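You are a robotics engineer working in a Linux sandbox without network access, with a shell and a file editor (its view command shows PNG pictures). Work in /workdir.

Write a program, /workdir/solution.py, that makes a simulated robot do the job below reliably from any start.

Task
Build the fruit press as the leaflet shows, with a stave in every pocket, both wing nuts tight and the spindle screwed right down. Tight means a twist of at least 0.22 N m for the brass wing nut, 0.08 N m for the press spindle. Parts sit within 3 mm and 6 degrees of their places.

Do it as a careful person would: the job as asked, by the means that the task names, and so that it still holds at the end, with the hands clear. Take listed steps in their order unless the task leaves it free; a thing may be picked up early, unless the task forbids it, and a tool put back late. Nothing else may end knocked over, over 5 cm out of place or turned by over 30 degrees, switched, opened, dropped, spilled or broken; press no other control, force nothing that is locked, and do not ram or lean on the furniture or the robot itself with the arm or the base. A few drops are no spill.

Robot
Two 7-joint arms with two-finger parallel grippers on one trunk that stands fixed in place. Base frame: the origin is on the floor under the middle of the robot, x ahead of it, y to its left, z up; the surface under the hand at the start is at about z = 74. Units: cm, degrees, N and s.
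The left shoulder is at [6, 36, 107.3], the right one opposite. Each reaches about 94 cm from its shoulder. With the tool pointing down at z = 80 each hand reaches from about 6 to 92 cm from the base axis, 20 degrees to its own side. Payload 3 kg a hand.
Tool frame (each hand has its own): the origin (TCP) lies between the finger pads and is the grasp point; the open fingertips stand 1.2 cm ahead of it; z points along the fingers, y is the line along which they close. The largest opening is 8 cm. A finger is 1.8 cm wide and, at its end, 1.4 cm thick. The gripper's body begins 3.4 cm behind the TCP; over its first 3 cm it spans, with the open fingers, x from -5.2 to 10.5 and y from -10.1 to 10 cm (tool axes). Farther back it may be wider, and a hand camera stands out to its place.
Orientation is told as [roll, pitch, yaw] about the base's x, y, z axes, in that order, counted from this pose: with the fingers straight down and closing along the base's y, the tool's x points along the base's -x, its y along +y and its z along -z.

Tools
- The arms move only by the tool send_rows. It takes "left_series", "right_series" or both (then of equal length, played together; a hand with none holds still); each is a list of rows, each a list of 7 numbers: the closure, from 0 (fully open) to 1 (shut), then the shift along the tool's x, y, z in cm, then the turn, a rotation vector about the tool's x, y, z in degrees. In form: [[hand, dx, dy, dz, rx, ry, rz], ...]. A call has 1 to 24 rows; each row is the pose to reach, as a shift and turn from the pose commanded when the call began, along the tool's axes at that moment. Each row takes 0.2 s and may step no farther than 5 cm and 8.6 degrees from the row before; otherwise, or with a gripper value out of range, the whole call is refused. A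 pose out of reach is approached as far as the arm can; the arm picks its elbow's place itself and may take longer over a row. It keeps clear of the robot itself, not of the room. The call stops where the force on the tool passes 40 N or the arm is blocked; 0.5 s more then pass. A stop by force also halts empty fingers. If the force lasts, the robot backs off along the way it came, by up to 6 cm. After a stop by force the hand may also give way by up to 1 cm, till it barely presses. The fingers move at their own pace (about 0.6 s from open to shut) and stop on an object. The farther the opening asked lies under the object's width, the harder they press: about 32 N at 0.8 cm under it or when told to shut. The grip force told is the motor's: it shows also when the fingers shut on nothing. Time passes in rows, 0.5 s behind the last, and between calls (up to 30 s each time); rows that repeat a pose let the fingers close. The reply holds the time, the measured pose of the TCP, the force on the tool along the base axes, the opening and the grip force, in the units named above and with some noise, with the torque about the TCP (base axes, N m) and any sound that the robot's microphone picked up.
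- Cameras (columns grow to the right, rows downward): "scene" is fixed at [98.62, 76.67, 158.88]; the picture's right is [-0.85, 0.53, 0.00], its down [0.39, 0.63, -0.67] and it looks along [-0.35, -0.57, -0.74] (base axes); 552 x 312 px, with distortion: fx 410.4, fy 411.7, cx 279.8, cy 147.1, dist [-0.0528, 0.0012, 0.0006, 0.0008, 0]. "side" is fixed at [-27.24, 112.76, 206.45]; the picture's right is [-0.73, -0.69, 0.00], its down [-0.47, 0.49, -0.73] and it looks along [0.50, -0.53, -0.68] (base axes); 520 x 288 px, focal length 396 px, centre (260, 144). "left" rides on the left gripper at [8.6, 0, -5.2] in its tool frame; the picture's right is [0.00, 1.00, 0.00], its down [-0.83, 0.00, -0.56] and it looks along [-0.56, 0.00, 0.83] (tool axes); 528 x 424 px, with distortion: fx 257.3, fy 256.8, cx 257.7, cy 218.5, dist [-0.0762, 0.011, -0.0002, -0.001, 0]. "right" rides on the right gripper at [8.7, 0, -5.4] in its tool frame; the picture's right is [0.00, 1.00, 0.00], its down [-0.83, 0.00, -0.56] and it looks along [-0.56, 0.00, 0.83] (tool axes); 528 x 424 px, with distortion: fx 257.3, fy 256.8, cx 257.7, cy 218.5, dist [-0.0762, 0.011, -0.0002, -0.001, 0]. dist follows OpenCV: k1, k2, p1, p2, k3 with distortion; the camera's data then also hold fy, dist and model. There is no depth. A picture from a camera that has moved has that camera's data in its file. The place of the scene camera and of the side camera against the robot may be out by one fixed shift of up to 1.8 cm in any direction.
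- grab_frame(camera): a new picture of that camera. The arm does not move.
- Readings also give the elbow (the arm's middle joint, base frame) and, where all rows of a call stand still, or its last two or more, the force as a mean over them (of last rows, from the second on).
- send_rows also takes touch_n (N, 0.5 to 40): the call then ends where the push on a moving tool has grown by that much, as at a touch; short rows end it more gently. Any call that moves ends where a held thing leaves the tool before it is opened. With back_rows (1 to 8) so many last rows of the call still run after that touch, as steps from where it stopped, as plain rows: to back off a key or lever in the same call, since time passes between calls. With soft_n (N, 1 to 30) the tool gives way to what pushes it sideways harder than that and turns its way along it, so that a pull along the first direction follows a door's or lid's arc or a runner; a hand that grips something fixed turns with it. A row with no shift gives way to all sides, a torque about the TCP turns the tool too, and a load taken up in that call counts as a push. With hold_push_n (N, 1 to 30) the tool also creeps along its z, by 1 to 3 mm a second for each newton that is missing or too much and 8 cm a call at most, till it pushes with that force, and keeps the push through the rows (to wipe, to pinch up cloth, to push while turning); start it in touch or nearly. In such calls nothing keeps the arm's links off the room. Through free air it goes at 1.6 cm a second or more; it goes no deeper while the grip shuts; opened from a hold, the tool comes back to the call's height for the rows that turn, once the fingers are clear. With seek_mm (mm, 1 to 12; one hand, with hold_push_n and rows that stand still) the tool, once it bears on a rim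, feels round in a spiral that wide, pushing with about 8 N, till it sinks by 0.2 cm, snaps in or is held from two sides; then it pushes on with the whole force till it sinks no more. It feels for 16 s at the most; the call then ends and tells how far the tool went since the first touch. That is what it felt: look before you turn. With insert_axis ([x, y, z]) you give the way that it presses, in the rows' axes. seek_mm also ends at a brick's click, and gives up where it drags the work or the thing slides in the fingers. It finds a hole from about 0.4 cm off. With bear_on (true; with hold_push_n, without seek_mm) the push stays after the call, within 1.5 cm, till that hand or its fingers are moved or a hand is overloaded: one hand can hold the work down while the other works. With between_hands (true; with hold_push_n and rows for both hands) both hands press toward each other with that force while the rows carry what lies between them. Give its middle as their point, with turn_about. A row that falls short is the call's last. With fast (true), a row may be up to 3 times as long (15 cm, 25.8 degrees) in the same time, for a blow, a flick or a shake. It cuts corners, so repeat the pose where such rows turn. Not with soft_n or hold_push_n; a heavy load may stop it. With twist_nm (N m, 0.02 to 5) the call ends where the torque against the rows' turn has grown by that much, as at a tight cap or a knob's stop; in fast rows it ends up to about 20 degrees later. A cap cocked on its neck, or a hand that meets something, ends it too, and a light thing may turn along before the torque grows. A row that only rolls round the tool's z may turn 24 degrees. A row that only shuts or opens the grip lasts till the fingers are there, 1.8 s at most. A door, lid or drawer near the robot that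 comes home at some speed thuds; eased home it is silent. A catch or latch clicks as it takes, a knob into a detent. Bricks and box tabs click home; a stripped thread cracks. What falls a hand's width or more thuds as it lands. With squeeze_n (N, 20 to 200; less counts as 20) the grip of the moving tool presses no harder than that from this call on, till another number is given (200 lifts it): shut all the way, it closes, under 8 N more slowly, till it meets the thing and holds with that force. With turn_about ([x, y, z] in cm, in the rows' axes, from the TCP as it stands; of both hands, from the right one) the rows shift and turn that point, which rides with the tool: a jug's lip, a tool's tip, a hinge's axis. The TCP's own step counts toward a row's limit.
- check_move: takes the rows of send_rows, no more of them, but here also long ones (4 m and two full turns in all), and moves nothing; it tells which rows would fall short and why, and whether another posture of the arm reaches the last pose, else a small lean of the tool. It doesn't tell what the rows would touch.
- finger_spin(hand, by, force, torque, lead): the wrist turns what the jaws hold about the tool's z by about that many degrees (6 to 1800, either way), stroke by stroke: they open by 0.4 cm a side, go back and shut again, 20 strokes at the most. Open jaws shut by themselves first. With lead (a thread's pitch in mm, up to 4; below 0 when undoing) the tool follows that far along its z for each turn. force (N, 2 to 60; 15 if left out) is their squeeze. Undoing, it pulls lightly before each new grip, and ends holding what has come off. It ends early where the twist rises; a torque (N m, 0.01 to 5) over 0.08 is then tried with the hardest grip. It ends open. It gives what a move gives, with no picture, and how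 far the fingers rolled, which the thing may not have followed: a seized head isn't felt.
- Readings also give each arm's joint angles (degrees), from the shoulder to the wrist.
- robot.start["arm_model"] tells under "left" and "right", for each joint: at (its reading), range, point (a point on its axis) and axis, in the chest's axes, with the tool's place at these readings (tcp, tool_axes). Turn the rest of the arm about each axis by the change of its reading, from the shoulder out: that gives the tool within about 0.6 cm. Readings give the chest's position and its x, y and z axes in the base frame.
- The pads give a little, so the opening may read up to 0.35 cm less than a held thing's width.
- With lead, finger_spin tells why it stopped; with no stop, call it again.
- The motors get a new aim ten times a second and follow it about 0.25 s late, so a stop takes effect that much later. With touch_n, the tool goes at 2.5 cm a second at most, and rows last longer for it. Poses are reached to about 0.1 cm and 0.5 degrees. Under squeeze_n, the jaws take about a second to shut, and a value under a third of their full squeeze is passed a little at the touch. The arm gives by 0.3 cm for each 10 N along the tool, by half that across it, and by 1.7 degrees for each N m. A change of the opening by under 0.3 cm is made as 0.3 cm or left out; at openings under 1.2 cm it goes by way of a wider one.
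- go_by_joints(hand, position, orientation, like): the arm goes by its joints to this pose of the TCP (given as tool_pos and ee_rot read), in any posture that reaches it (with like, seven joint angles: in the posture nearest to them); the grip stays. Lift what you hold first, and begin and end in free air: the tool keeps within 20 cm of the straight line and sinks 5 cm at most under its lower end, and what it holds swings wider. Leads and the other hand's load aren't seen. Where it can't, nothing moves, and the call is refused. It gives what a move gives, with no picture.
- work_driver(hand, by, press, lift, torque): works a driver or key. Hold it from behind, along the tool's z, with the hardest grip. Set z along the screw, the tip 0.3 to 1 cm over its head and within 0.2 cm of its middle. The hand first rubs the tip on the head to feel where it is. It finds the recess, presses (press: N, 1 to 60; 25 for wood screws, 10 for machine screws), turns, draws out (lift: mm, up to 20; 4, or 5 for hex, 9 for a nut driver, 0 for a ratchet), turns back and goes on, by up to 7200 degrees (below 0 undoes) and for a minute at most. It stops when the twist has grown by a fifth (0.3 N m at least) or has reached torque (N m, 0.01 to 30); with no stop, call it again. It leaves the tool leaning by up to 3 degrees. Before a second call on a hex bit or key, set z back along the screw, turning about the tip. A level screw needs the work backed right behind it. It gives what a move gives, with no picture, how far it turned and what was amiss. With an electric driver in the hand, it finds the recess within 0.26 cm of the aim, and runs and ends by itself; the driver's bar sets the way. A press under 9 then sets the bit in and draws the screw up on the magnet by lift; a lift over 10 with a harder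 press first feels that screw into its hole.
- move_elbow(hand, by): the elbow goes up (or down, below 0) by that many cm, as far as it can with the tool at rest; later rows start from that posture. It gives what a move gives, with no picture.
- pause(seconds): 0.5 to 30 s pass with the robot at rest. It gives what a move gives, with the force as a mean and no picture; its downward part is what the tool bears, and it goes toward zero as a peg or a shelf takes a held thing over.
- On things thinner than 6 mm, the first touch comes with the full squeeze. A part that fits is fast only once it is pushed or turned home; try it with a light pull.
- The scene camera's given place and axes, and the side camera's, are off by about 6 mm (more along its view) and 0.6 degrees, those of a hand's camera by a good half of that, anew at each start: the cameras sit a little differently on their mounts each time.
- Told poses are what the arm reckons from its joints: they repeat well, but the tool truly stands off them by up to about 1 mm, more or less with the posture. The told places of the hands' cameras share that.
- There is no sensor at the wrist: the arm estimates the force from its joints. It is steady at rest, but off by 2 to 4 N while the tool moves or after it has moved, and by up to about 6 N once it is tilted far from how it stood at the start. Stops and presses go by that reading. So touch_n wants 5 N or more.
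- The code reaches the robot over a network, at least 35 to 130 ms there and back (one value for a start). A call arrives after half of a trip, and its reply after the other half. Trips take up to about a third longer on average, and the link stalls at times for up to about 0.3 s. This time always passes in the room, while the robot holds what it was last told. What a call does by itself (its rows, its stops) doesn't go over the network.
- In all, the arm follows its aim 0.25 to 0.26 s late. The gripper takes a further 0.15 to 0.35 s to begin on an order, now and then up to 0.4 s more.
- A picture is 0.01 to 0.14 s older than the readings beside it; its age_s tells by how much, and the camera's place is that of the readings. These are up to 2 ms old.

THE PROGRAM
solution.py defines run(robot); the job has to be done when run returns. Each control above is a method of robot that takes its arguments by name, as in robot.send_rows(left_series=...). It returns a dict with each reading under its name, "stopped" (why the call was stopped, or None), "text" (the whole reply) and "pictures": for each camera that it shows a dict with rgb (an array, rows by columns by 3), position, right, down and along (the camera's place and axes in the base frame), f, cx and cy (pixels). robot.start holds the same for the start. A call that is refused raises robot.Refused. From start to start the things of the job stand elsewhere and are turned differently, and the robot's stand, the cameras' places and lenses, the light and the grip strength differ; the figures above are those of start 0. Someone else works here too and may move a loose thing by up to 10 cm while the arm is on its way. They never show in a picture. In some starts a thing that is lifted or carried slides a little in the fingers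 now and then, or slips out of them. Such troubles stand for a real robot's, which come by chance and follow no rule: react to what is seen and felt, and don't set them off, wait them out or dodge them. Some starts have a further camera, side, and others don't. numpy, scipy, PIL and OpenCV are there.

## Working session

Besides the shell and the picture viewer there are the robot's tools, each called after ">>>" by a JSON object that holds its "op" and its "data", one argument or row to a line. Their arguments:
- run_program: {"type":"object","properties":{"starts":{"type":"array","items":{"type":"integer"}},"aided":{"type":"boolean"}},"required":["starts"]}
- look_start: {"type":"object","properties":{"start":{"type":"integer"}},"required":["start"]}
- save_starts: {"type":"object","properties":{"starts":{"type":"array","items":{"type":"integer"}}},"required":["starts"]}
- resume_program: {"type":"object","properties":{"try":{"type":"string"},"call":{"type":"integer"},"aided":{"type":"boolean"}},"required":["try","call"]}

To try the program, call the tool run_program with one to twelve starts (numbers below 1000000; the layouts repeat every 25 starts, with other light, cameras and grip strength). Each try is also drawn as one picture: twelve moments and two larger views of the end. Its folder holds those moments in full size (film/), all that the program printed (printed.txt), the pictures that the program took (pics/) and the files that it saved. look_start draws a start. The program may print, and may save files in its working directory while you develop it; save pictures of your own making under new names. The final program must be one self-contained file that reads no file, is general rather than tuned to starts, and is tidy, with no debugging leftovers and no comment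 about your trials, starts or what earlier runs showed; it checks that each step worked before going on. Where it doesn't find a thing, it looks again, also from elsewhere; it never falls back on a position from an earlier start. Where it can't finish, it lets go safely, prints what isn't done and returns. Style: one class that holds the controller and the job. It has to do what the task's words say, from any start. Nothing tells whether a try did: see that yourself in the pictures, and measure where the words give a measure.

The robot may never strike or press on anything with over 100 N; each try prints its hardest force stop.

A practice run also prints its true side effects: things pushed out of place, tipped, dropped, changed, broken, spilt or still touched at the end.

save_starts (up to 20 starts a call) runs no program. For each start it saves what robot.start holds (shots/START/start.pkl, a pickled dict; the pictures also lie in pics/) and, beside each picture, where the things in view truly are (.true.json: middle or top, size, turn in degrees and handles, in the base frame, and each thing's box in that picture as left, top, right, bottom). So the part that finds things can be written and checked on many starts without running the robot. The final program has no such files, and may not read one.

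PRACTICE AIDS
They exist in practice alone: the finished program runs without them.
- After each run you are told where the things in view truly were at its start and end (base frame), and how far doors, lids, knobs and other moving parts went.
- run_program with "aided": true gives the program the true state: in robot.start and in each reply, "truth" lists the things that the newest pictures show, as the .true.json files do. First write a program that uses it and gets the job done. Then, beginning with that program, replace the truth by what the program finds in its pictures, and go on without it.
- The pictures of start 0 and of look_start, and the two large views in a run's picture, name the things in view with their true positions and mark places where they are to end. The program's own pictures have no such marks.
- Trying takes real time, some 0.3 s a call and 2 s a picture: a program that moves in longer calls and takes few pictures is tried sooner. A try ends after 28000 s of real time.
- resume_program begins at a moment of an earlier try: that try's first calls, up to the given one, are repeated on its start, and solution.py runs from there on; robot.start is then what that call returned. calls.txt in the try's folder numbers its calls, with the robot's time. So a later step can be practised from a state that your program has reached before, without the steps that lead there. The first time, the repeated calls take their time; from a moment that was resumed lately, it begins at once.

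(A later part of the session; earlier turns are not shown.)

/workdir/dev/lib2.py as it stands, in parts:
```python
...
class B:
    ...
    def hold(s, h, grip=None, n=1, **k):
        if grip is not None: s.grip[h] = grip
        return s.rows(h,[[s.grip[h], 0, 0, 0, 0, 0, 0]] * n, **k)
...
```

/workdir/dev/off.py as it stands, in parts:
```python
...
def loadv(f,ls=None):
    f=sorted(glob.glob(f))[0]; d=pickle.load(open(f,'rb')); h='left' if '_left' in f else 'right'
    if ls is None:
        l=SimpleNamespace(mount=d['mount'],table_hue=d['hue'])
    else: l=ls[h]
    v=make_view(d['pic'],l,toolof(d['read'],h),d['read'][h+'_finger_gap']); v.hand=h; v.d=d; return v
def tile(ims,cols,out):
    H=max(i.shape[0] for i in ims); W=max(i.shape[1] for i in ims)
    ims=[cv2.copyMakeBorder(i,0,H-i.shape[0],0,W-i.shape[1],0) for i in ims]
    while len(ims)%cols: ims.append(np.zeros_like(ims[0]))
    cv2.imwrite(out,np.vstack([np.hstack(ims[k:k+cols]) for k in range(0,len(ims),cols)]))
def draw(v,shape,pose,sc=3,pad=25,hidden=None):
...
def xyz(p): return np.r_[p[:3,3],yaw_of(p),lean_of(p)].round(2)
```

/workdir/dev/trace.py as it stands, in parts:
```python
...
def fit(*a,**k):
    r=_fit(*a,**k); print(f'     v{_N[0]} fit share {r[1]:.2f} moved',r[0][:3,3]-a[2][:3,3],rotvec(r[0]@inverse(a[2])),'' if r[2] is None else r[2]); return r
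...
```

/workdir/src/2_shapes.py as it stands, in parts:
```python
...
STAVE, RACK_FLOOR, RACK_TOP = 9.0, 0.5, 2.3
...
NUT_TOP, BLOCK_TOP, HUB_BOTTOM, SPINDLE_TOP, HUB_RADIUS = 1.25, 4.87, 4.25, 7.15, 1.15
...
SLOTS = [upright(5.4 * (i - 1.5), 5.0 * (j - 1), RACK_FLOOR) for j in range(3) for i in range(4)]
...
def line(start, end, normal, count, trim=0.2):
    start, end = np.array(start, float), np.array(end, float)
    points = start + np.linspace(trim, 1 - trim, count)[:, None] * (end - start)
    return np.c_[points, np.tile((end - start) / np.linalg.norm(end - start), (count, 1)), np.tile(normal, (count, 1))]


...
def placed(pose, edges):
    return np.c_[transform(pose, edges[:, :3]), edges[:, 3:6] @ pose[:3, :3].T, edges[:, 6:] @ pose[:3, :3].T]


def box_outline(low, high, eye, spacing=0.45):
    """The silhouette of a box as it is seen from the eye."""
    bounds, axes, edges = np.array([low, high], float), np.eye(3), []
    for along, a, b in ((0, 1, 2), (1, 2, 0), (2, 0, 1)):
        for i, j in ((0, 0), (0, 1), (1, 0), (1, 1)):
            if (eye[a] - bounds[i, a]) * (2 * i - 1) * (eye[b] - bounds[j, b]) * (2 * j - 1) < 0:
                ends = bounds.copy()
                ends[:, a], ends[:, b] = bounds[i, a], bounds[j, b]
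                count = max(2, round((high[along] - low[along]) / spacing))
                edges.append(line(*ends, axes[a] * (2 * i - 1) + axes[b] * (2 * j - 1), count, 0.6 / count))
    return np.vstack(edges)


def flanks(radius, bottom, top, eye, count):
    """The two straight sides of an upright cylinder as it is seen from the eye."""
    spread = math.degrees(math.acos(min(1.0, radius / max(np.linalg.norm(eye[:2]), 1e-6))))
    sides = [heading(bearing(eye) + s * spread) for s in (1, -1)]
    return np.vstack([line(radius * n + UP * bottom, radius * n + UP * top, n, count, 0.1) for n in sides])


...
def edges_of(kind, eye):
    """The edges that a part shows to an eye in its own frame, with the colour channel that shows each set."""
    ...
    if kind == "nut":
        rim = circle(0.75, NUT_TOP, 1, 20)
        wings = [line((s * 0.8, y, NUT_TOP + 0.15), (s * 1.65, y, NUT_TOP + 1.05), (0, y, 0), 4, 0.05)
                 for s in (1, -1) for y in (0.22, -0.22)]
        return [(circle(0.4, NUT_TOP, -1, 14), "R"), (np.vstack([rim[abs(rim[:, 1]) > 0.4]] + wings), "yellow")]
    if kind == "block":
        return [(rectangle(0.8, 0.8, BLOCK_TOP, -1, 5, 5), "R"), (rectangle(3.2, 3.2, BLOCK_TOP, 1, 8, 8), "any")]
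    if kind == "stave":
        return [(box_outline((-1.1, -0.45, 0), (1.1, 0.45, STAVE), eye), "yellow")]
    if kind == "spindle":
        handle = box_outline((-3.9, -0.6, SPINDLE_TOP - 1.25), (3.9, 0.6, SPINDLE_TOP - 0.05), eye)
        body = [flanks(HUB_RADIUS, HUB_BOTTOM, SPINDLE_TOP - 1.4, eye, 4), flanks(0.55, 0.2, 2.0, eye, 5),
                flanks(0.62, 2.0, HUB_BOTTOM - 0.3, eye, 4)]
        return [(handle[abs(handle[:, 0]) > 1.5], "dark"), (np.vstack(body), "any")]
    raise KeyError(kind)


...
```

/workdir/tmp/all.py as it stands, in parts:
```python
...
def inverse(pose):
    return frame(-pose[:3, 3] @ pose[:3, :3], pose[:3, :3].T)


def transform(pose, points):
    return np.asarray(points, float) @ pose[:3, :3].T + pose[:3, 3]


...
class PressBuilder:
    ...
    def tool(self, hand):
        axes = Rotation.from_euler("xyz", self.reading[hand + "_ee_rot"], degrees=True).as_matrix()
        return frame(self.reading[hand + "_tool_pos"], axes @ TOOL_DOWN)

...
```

>>> {"op": "resume_program", "data": {
  "try": "010_start0",
  "call": 66,
  "aided": true
}}

```text
start 0: the program crashed; ended at 227 s after 116 calls; force stops 0; side effects: press stave10 is still touched; picture: runs/011_start0/film.png
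truly, at the start (base frame, cm): press pan middle [67.7, 14.7, 81.7], turned -173.0 degrees; drain plate middle [89.2, 35.8, 75.3], turned 173.0 degrees; beech stave middle [49.4, 49.0, 79.0], turned -86.0 degrees; beech stave middle [49.7, 43.6, 79.0], turned -86.0 degrees; beech stave middle [50.1, 38.2, 79.0], turned -86.0 degrees; beech stave middle [50.5, 32.8, 79.0], turned -86.0 degrees; beech stave middle [54.4, 49.3, 79.0], turned -86.0 degrees; beech stave middle [54.7, 43.9, 79.0], turned -86.0 degrees; beech stave middle [55.1, 38.6, 79.0], turned -86.0 degrees; beech stave middle [55.5, 33.2, 79.0], turned -86.0 degrees; beech stave middle [59.3, 49.7, 79.0], turned -86.0 degrees; beech stave middle [59.7, 44.3, 79.0], turned -86.0 degrees; beech stave middle [60.1, 38.9, 79.0], turned -86.0 degrees; beech stave middle [60.5, 33.5, 79.0], turned -86.0 degrees; red hoop middle [72.5, -11.6, 74.8], turned -95.0 degrees; pressure plate middle [71.2, 47.6, 76.7], turned -87.0 degrees
truly, at the end (base frame, cm): press pan middle [58.4, 9.3, 81.7], turned 163.0 degrees; drain plate middle [58.1, 8.1, 78.3], turned -40.0 degrees; beech stave middle [49.4, 48.2, 79.0], turned -82.0 degrees; beech stave middle [50.2, 42.8, 79.0], turned -82.0 degrees; beech stave middle [50.9, 37.5, 79.0], turned -82.0 degrees; beech stave middle [51.7, 32.2, 79.0], turned -82.0 degrees; beech stave middle [53.7, 48.8, 79.0], turned -82.0 degrees; beech stave middle [55.1, 43.6, 79.0], turned -82.0 degrees; beech stave middle [55.4, 38.2, 79.0], turned -82.0 degrees; beech stave middle [56.1, 32.8, 79.0], turned -82.0 degrees; beech stave middle [60.0, 49.7, 79.6], turned -82.0 degrees; beech stave middle [59.5, 44.2, 79.0], turned -82.0 degrees; beech stave middle [53.4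, 5.8, 83.6], turned -63.0 degrees; beech stave middle [52.7, 8.3, 81.5], turned -92.0 degrees; red hoop middle [72.5, -11.6, 74.8], turned -95.0 degrees; pressure plate middle [71.2, 47.6, 76.7], turned -87.0 degrees
[0.9, -0.3, 0.2] M[0.0, 0.04, 0.21] gap 0.82 stop
    lower left 0.62 err [0.04 0.01] [0.06 0.1  0.11] c144 t189.2 l [ 53.51   5.38  85.71 -62.6    0.64] F[-0.4, -1.0, 1.3] M[0.07, 0.21, 0.19] gap 0.82 stop
    lower left 0.60 err [0.09 0.06] [-0.07 -0.08 -0.19] c147 t193.0 l [ 53.34   5.42  85.69 -62.9    0.42] F[0.8, -1.0, 2.4] M[0.08, 0.25, 0.16] gap 0.82 stop
    lower left 0.60 err [-0.01  0.03] [ 0.02 -0.03 -0.29] c151 t197.6 l [ 53.51   5.31  85.69 -63.     0.5 ] F[-0.6, -0.6, 2.2] M[0.31, 0.11, 0.07] gap 0.82 stop
    lower left 0.60 err [ 0.02 -0.05] [-0.16 -0.13  0.11] c155 t202.3 l [ 53.45   5.41  85.69 -62.6    0.36] F[0.1, -0.9, 1.8] M[0.07, 0.07, 0.39] gap 0.82 stop
    lower left 1.96 err [0.07 0.04] [-0.12  0.23 -0.29] c160 t206.4 l [ 53.41   5.23  87.05 -63.     0.72] F[0.8, 0.8, 1.1] M[0.11, 0.14, 0.1] gap 0.84 stop
    lower left 0.61 err [0.02 0.04] [0.15 0.15 0.21] c166 t212.4 l [ 53.31   5.54  85.7  -62.5    0.72] F[0.6, -0.2, 1.5] M[0.05, -0.05, 0.15] gap 0.82 stop
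    lower left 0.62 err [ 0.03 -0.04] [-0.25 -0.4  -0.19] c172 t218.5 l [ 53.51   5.11  85.71 -62.9    0.1 ] F[-0.5, 0.4, 0.6] M[-0.09, 0.09, 0.05] gap 0.82 stop
    lower left 2.12 err [ 0.06 -0.02] [0.1  0.01 0.31] c177 t222.6 l [ 53.27   5.21  87.21 -62.4    0.58] F[-0.5, -0.8, -0.3] M[0.16, 0.14, 0.01] gap 0.84 stop
    lower left 2.10 err [ 0.02 -0.02] [-0.21 -0.04  0.01] c181 t226.2 l [ 53.58   5.4   87.19 -62.7    0.45] F[0.2, -0.1, 0.8] M[-0.01, 0.17, 0.08] gap 0.82 stop
Traceback (most recent call last):
  File "solution.py", line 1097, in run
    for k in range(12): b.fit_stave(f'stave {k+1}',(k+6)%12)
                        ~~~~~~~~~~~^^^^^^^^^^^^^^^^^^^^^^^^^
  File "solution.py", line 1049, in fit_stave
    self.fit_part(name, [seat, seat @ upright(yaw=180)], 14.0, PAN_RIM - PAN_FLOOR, 3 * heading(15 + 30 * pocket))
    ~~~~~~~~~~~~~^^^^^^^^^^^^^^^^^^^^^^^^^^^^^^^^^^^^^^^^^^^^^^^^^^^^^^^^^^^^^^^^^^^^^^^^^^^^^^^^^^^^^^^^^^^^^^^^^
  File "solution.py", line 1040, in fit_part
    self.insert(self.things["pan"].pose @ seat, depth, **options)
    ~~~~~~~~~~~^^^^^^^^^^^^^^^^^^^^^^^^^^^^^^^^^^^^^^^^^^^^^^^^^^
  File "solution.py", line 969, in insert
    raise RuntimeError(f"the {self.load.name} does not go in")
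RuntimeError: the stave 2 does not go in
```

```bash
cd /workdir && cut -c1-200 runs/011_start0/printed.txt | head -42; ls runs/011_start0/*.pkl
```

```text
     v1 fit share 0.80 moved [-0.12 -0.21 -0.1 ] [0. 0. 0.] 
    lower left 0.08 err [0.04 0.03] [ 0.09 -0.3  -0.16] c72 t101.8 l [  89.17   35.57   76.08 -180.16   22.3 ] F[0.2, 0.7, 1.6] M[-0.01, 0.21, -0.01] gap 5.59
  took drain cost 5.2 at [89.13 35.54 73.9   0.    0.  ] c75 t105.5 l [  89.14   35.58   78.45 -180.24   21.8 ] F[-0.1, 0.9, -0.8] M[-0.12, 0.12, -0.1] gap 3.56
     v2 fit share 1.00 moved [-0.02  0.    0.12] [-0.75 -1.08 -0.02] 
    hold [-0.77 -0.01  1.87] [-35.87  -0.29 176.2 ]
     v2 fit share 0.98 moved [ 0.06 -0.01  0.  ] [0.   0.   0.02] 
    pan True [ 58.     8.04  74.   -17.31   0.  ]
    lower left 0.22 err [ 0.06 -0.01] [-0.06  0.01 -0.01] c82 t117.0 l [ 58.08   8.02  79.09 -32.54  23.  ] F[-0.9, -1.4, 3.2] M[-0.08, -0.11, -0.14] gap 3.56
== STATE drain after call 84
     v3 fit share 1.00 moved [-0.41  0.39  0.  ] [ 0.    0.   -1.99] 
    lower left 0.01 err [0.04 0.05] [ 0.21 -0.09  0.09] c92 t128.7 l [ 60.45  33.65  83.21 -85.9    0.22] F[0.2, -0.4, 1.3] M[-0.09, 0.24, 0.13] gap 2.79
  took stave 1 cost 2.1 at [  60.41   33.6    74.5  -265.99    0.  ] c98 t134.4 l [ 60.38  33.55  85.65 -85.9    0.22] F[0.1, -1.1, 0.0] M[-0.16, 0.06, 0.03] gap 0.82
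     v4 fit share 1.00 moved [-0.    0.06 -0.04] [-2.48  0.18 -0.06] 
    hold [-0.36 -0.02  8.74] [   3.91    0.9  -179.82]
     v4 fit share 0.97 moved [-0.08  0.03  0.  ] [ 0.  0. -0.] 
    pan True [ 57.93   8.07  74.   -17.31   0.  ]
    lower left 0.14 err [-0.03 -0.05] [-0.29 -0.11 -0.14] c106 t143.3 l [ 52.58   8.21  85.73 -92.33   2.31] F[0.7, -2.8, 3.8] M[-0.12, 0.0, 0.07] gap 0.82
     v5 fit share 0.78 moved [-0.08  0.03 -0.  ] [0.   0.   4.66] 
    lower left -0.04 err [-0.02  0.01] [-0.08 -0.12 -0.26] c116 t155.2 l [ 60.15  38.62  83.16 -79.6    0.14] F[0.3, -1.1, 1.8] M[0.19, 0.12, -0.06] gap 2.78
  took stave 2 cost 2.6 at [  60.17   38.61   74.5  -259.34    0.  ] c119 t158.5 l [ 60.18  38.63  85.72 -79.2    0.28] F[0.0, -0.4, -0.6] M[0.11, 0.25, -0.05] gap 0.82
     v6 fit share 1.00 moved [-0.07  0.32  0.46] [-0.16 -0.13 -0.09] 
    hold [0.24 0.09 8.24] [ -0.63   0.53 179.63]
     v6 fit share 0.99 moved [ 0.01 -0.02  0.  ] [ 0.    0.   -0.02] 
    pan True [ 57.93   8.05  74.   -17.34   0.  ]
    lower left 0.60 err [0.   0.05] [ 0.06 -0.12 -0.19] c125 t166.8 l [ 53.39   5.37  85.69 -62.9    0.45] F[1.2, 0.2, 1.3] M[0.01, 0.14, 0.22] gap 0.82 stop
    lower left 0.60 err [ 0.01 -0.01] [ 0.02 -0.03  0.21] c130 t172.1 l [ 53.4    5.31  85.69 -62.5    0.5 ] F[-0.3, -1.1, 0.9] M[0.22, 0.02, 0.15] gap 0.82 stop
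    lower left 0.57 err [ 0.06 -0.05] [ 0.02 -0.03 -0.19] c133 t176.0 l [ 53.4    5.36  85.66 -62.9    0.5 ] F[0.8, 0.0, 1.3] M[-0.01, 0.22, 0.13] gap 0.82 stop
    lower left 0.59 err [0.05 0.05] [0.06 0.1  0.11] c137 t180.5 l [ 53.48   5.28  85.68 -62.6    0.64] F[-0.6, -0.2, 0.9] M[0.16, 0.2, 0.07] gap 0.82 stop
    lower left 0.61 err [0.08 0.  ] [0.1  0.01 0.11] c140 t184.6 l [ 53.38   5.28  85.7  -62.6    0.58] F[0.9, -0.3, 0.2] M[0.0, 0.04, 0.21] gap 0.82 stop
    lower left 0.62 err [0.04 0.01] [0.06 0.1  0.11] c144 t189.2 l [ 53.51   5.38  85.71 -62.6    0.64] F[-0.4, -1.0, 1.3] M[0.07, 0.21, 0.19] gap 0.82 stop
    lower left 0.60 err [0.09 0.06] [-0.07 -0.08 -0.19] c147 t193.0 l [ 53.34   5.42  85.69 -62.9    0.42] F[0.8, -1.0, 2.4] M[0.08, 0.25, 0.16] gap 0.82 stop
    lower left 0.60 err [-0.01  0.03] [ 0.02 -0.03 -0.29] c151 t197.6 l [ 53.51   5.31  85.69 -63.     0.5 ] F[-0.6, -0.6, 2.2] M[0.31, 0.11, 0.07] gap 0.82 stop
    lower left 0.60 err [ 0.02 -0.05] [-0.16 -0.13  0.11] c155 t202.3 l [ 53.45   5.41  85.69 -62.6    0.36] F[0.1, -0.9, 1.8] M[0.07, 0.07, 0.39] gap 0.82 stop
    lower left 1.96 err [0.07 0.04] [-0.12  0.23 -0.29] c160 t206.4 l [ 53.41   5.23  87.05 -63.     0.72] F[0.8, 0.8, 1.1] M[0.11, 0.14, 0.1] gap 0.84 stop
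    lower left 0.61 err [0.02 0.04] [0.15 0.15 0.21] c166 t212.4 l [ 53.31   5.54  85.7  -62.5    0.72] F[0.6, -0.2, 1.5] M[0.05, -0.05, 0.15] gap 0.82 stop
    lower left 0.62 err [ 0.03 -0.04] [-0.25 -0.4  -0.19] c172 t218.5 l [ 53.51   5.11  85.71 -62.9    0.1 ] F[-0.5, 0.4, 0.6] M[-0.09, 0.09, 0.05] gap 0.82 stop
    lower left 2.12 err [ 0.06 -0.02] [0.1  0.01 0.31] c177 t222.6 l [ 53.27   5.21  87.21 -62.4    0.58] F[-0.5, -0.8, -0.3] M[0.16, 0.14, 0.01] gap 0.84 stop
    lower left 2.10 err [ 0.02 -0.02] [-0.21 -0.04  0.01] c181 t226.2 l [ 53.58   5.4   87.19 -62.7    0.45] F[0.2, -0.1, 0.8] M[-0.01, 0.17, 0.08] gap 0.82 stop
Traceback (most recent call last):
runs/011_start0/state_drain.pkl
runs/011_start0/v001_left.pkl
runs/011_start0/v002_left.pkl
runs/011_start0/v003_left.pkl
runs/011_start0/v004_left.pkl
runs/011_start0/v005_left.pkl
runs/011_start0/v006_left.pkl
```

```bash
cd /workdir && cat > tmp/c2.py <<'E'
exec(open('/workdir/dev/off.py').read())
ims=[]
for n in (3,4,5,6):
    v=loadv(f'runs/011_start0/v00{n}_*.pkl'); ims.append(v.rgb[::-1,::-1,::-1].astype(np.uint8))
    print(n,xyz(v.tool),[ (t['centre'],t['yaw'],t['tilt']) for t in v.d['truth'] if 'stave' in t['name']])
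tile(ims,2,'tmp/o.png')
E
python3 tmp/c2.py; sed -n 84,120p runs/011_start0/calls.txt | tr '\n' ';'
```

```text
3 [ 60.78  33.26  89.76 -84.     0.22] [([49.4, 49.0, 79.0], -86.0, 0), ([49.7, 43.6, 79.0], -86.0, 0), ([50.1, 38.2, 79.0], -86.0, 0), ([50.5, 32.8, 79.0], -86.0, 0), ([54.4, 49.3, 79.0], -86.0, 0), ([54.7, 43.9, 79.0], -86.0, 0), ([55.1, 38.6, 79.0], -86.0, 0), ([55.5, 33.2, 79.0], -86.0, 0), ([59.3, 49.7, 79.0], -86.0, 0), ([59.7, 44.3, 79.0], -86.0, 0), ([60.1, 38.9, 79.0], -86.0, 0), ([60.5, 33.5, 79.0], -86.0, 0)]
4 [ 49.56   8.46  99.7  -92.4    0.6 ] [([49.4, 49.0, 79.0], -86.0, 0), ([49.7, 43.6, 79.0], -86.0, 0), ([50.1, 38.2, 79.0], -86.0, 0), ([50.5, 32.8, 79.0], -86.0, 0), ([54.4, 49.3, 79.0], -86.0, 0), ([54.7, 43.9, 79.0], -86.0, 0), ([55.1, 38.6, 79.0], -86.0, 0), ([55.4, 33.2, 79.0], -86.0, 0), ([59.3, 49.7, 79.0], -86.0, 0), ([59.7, 44.3, 79.0], -86.0, 0), ([60.1, 38.9, 79.0], -86.0, 0), ([49.6, 8.3, 95.5], -93.0, 0)]
5 [ 60.11  38.59  89.73 -84.1    0.2 ] [([49.4, 49.0, 79.0], -86.0, 0), ([49.7, 43.6, 79.0], -86.0, 0), ([50.1, 38.2, 79.0], -86.0, 0), ([50.5, 32.8, 79.0], -86.0, 0), ([54.4, 49.3, 79.0], -86.0, 0), ([54.7, 43.9, 79.0], -86.0, 0), ([55.1, 38.6, 79.0], -86.0, 0), ([55.4, 33.2, 79.0], -86.0, 0), ([59.3, 49.7, 79.0], -86.0, 0), ([59.7, 44.3, 79.0], -86.0, 0), ([60.1, 38.9, 79.0], -86.0, 0), ([52.8, 8.3, 81.5], -92.0, 0)]
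6 [ 50.7    4.21  99.63 -62.9    0.5 ] [([49.4, 48.2, 79.0], -82.0, 8), ([50.2, 42.8, 79.0], -82.0, 8), ([50.9, 37.5, 79.0], -82.0, 8), ([51.7, 32.2, 79.0], -82.0, 8), ([53.7, 48.8, 79.0], -82.0, 0), ([55.1, 43.6, 79.0], -82.0, 8), ([55.4, 38.2, 79.0], -82.0, 0), ([56.1, 32.8, 79.0], -82.0, 0), ([60.0, 49.7, 79.6], -82.0, 18), ([59.5, 44.2, 79.0], -82.0, 0), ([50.7, 4.4, 95.5], -63.0, 0), ([52.8, 8.3, 81.5], -92.0, 0)]
84 119.7 s send_rows;85 122.4 s send_rows;86 123.1 s send_rows;87 123.1 s grab_frame;88 124.7 s send_rows;89 125.5 s send_rows;90 126.2 s send_rows;91 127.0 s send_rows;92 128.7 s send_rows;93 129.4 s send_rows;94 130.2 s send_rows;95 130.9 s send_rows;96 131.7 s send_rows;97 133.0 s send_rows;98 134.4 s send_rows;99 136.8 s send_rows;100 137.5 s send_rows;101 137.5 s grab_frame;102 138.8 s send_rows;103 139.5 s send_rows;104 140.2 s send_rows;105 141.0 s send_rows;106 143.3 s send_rows;107 145.2 s send_rows;108 146.3 s send_rows;109 148.9 s send_rows;110 149.7 s send_rows;111 149.7 s grab_frame;112 151.3 s send_rows;113 152.0 s send_rows;114 152.7 s send_rows;115 153.5 s send_rows;116 155.2 s send_rows;117 156.0 s send_rows;118 157.1 s send_rows;119 158.5 s send_rows;120 161.4 s send_rows;
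```

View /workdir/tmp/o.png

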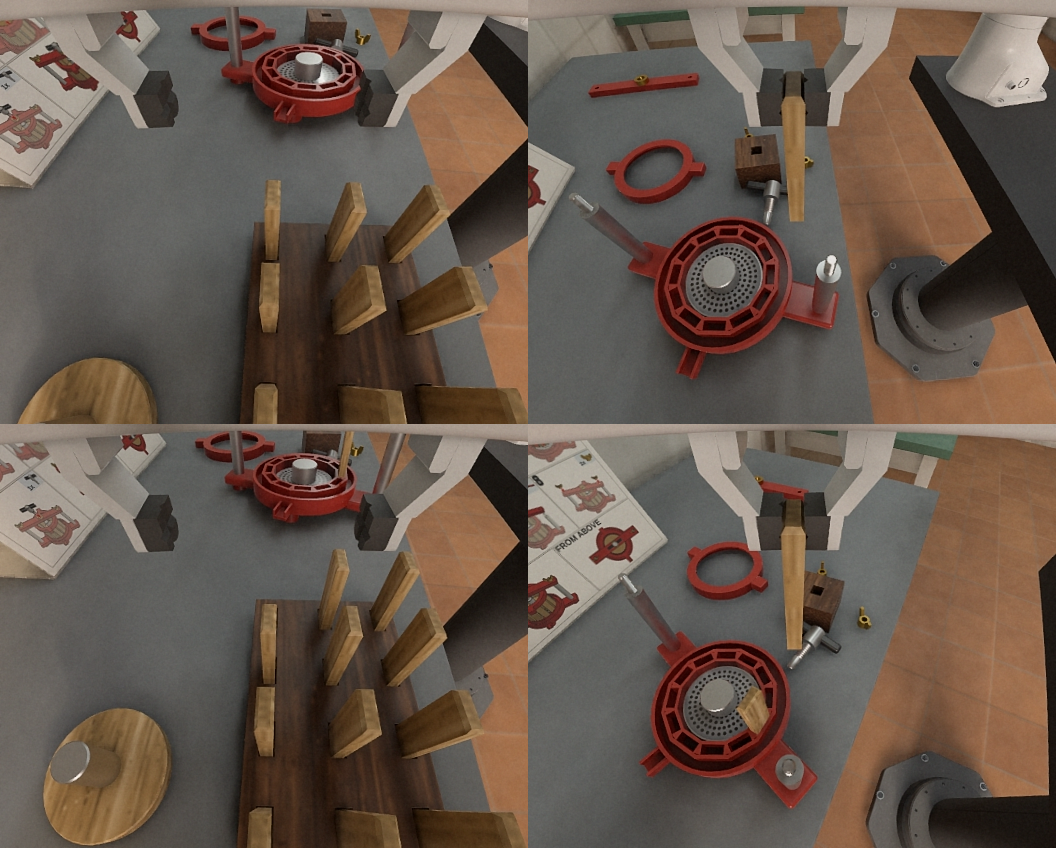

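```bash
cd /workdir && cat > tmp/c2.py <<'E'
exec(open('/workdir/dev/off.py').read())
ims=[]
def crop(v,b,s): return cv2.resize(v.rgb[::-1,::-1,::-1].astype(np.uint8)[b[1]:b[3],b[0]:b[2]],None,fx=s,fy=s,interpolation=cv2.INTER_CUBIC)
L=lambda n:loadv(f'runs/011_start0/v00{n}_*.pkl')
ims=[crop(L(4),(235,55,300,230),4),crop(L(6),(235,55,300,230),4),crop(L(3),(240,250,400,425),4)]
cv2.imwrite('tmp/o.png',np.hstack([i[:696] for i in ims]))
E
python3 tmp/c2.py
```

```text
(no output)
```

View /workdir/tmp/o.png

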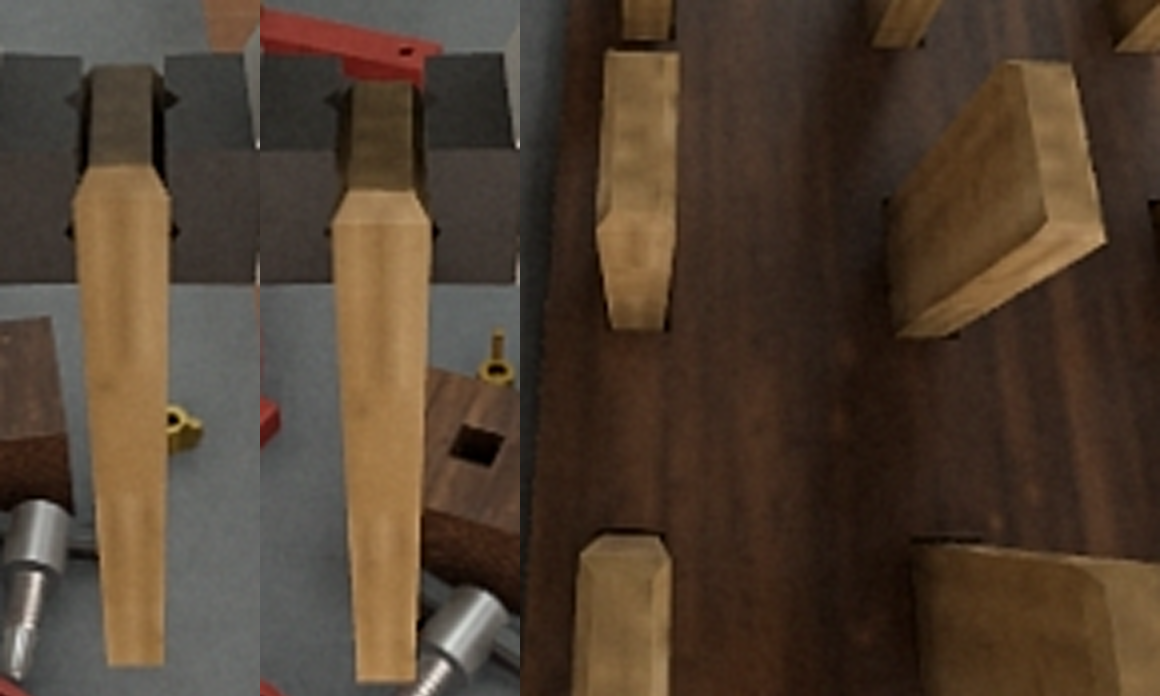

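```bash
cd /workdir && python3 - <<'E'
p='src/2_shapes.py'; s=open(p).read()
a=s.index('def box_outline'); b=s.index('def flanks')
s=s[:a]+'''def corners(dx, dy, z):
    return [(sx * dx, sy * dy, z) for sx in (1, -1) for sy in (1, -1)]


def outline(vertices, eye, spacing=0.45):
    """The silhouette of a convex body as it is seen from the eye."""
    vertices = np.array(vertices, float)
    middle = vertices.mean(0)
    local = (vertices - eye) @ np.linalg.svd((middle - eye)[None])[2].T
    ring = vertices[cv2.convexHull(np.float32(local[:, 1:] / local[:, :1]), returnPoints=False).ravel()]
    edges = []
    for start, end in zip(ring, np.roll(ring, 1, 0)):
        normal, length = np.cross(end - start, start - eye), np.linalg.norm(end - start)
        if length > 0.5:
            count = max(2, round(length / spacing))
            edges.append(line(start, end, normal / np.linalg.norm(normal) * np.sign(normal @ (start - middle)), count, 0.6 / count))
    return np.vstack(edges)


'''+s[b:]
s=s.replace('''        return [(box_outline((-1.1, -0.45, 0), (1.1, 0.45, STAVE), eye), "yellow")]
''','''        return [(outline(STAVE_CORNERS, eye), "yellow")]
    if kind == "rack":
        return [(outline(corners(10.35, 6.55, 0) + corners(10.35, 6.55, RACK_TOP), eye, 0.25), "dark")]
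''')
s=s.replace('''box_outline((-3.9, -0.6, SPINDLE_TOP - 1.25), (3.9, 0.6, SPINDLE_TOP - 0.05), eye)''','''outline(corners(3.9, 0.6, SPINDLE_TOP - 1.25) + corners(3.9, 0.6, SPINDLE_TOP - 0.05), eye)''')
s=s.replace('''def flanks(''','''STAVE_CORNERS = corners(0.95, 0.3, 0) + corners(1.1, 0.45, 0.25) + corners(1.1, 0.45, STAVE - 0.25) + corners(0.95, 0.3, STAVE)


def flanks(''')
open(p,'w').write(s)
E
cat > tmp/c3.py <<'E'
exec(open('/workdir/dev/off.py').read())
ims=[]
for n in (3,5):
    v=loadv(f'runs/011_start0/v00{n}_*.pkl'); th=v.d['things']; rack=th['rack'].pose
    ks=range(12) if n==3 else range(1,12)
    def shape(eye):
        st=[placed(SLOTS[k],outline(STAVE_CORNERS,transform(inverse(SLOTS[k]),eye))) for k in ks]
        return edges_of('rack',eye)+[(np.vstack(st),'yellow')]
    for sh in (lambda e:edges_of('rack',e),shape):
        pose,share,_=fit([v],sh,rack,(1,1,0,0,0,5),(12,8,5,3,2)); print(xyz(rack),xyz(pose),share,[transform(pose,SLOTS[k][:3,3])[:2].round(2) for k in (0,3,8,11)])
    ims.append(draw(v,shape,pose,2)[::-1,::-1])
for n in (4,6):
    v=loadv(f'runs/011_start0/v00{n}_*.pkl'); l=v.d['load']; print(l.hold[:3,3]); ims.append(draw(v,lambda e:edges_of('stave',e),v.tool@l.hold,3)[::-1,::-1])
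cv2.imwrite('tmp/o.png',np.hstack([cv2.copyMakeBorder(i,0,max(0,700-i.shape[0]),0,0,0)[:700] for i in ims]))
E
python3 tmp/c3.py
```

```text
[  55.     40.75   74.   -264.      0.  ] [  55.01   41.19   74.   -266.41    0.  ] 0.7423312883435583 [array([60.51, 33.42]), array([59.49, 49.59]), array([50.53, 32.79]), array([49.51, 48.96])]
[  55.     40.75   74.   -264.      0.  ] [  54.9    41.17   74.   -266.2     0.  ] 0.75 [array([60.43, 33.42]), array([59.36, 49.58]), array([50.45, 32.76]), array([49.38, 48.92])]
[  55.     40.75   74.   -264.      0.  ] [  54.97   41.23   74.   -266.36    0.  ] 0.7281553398058253 [array([60.47, 33.46]), array([59.45, 49.63]), array([50.5 , 32.83]), array([49.47, 49.  ])]
[  55.     40.75   74.   -264.      0.  ] [  54.87   41.18   74.   -266.21    0.  ] 0.7381615598885793 [array([60.39, 33.43]), array([59.32, 49.59]), array([50.42, 32.77]), array([49.34, 48.93])]
[-0.043  0.     8.708]
[-0.045  0.     8.701]
```

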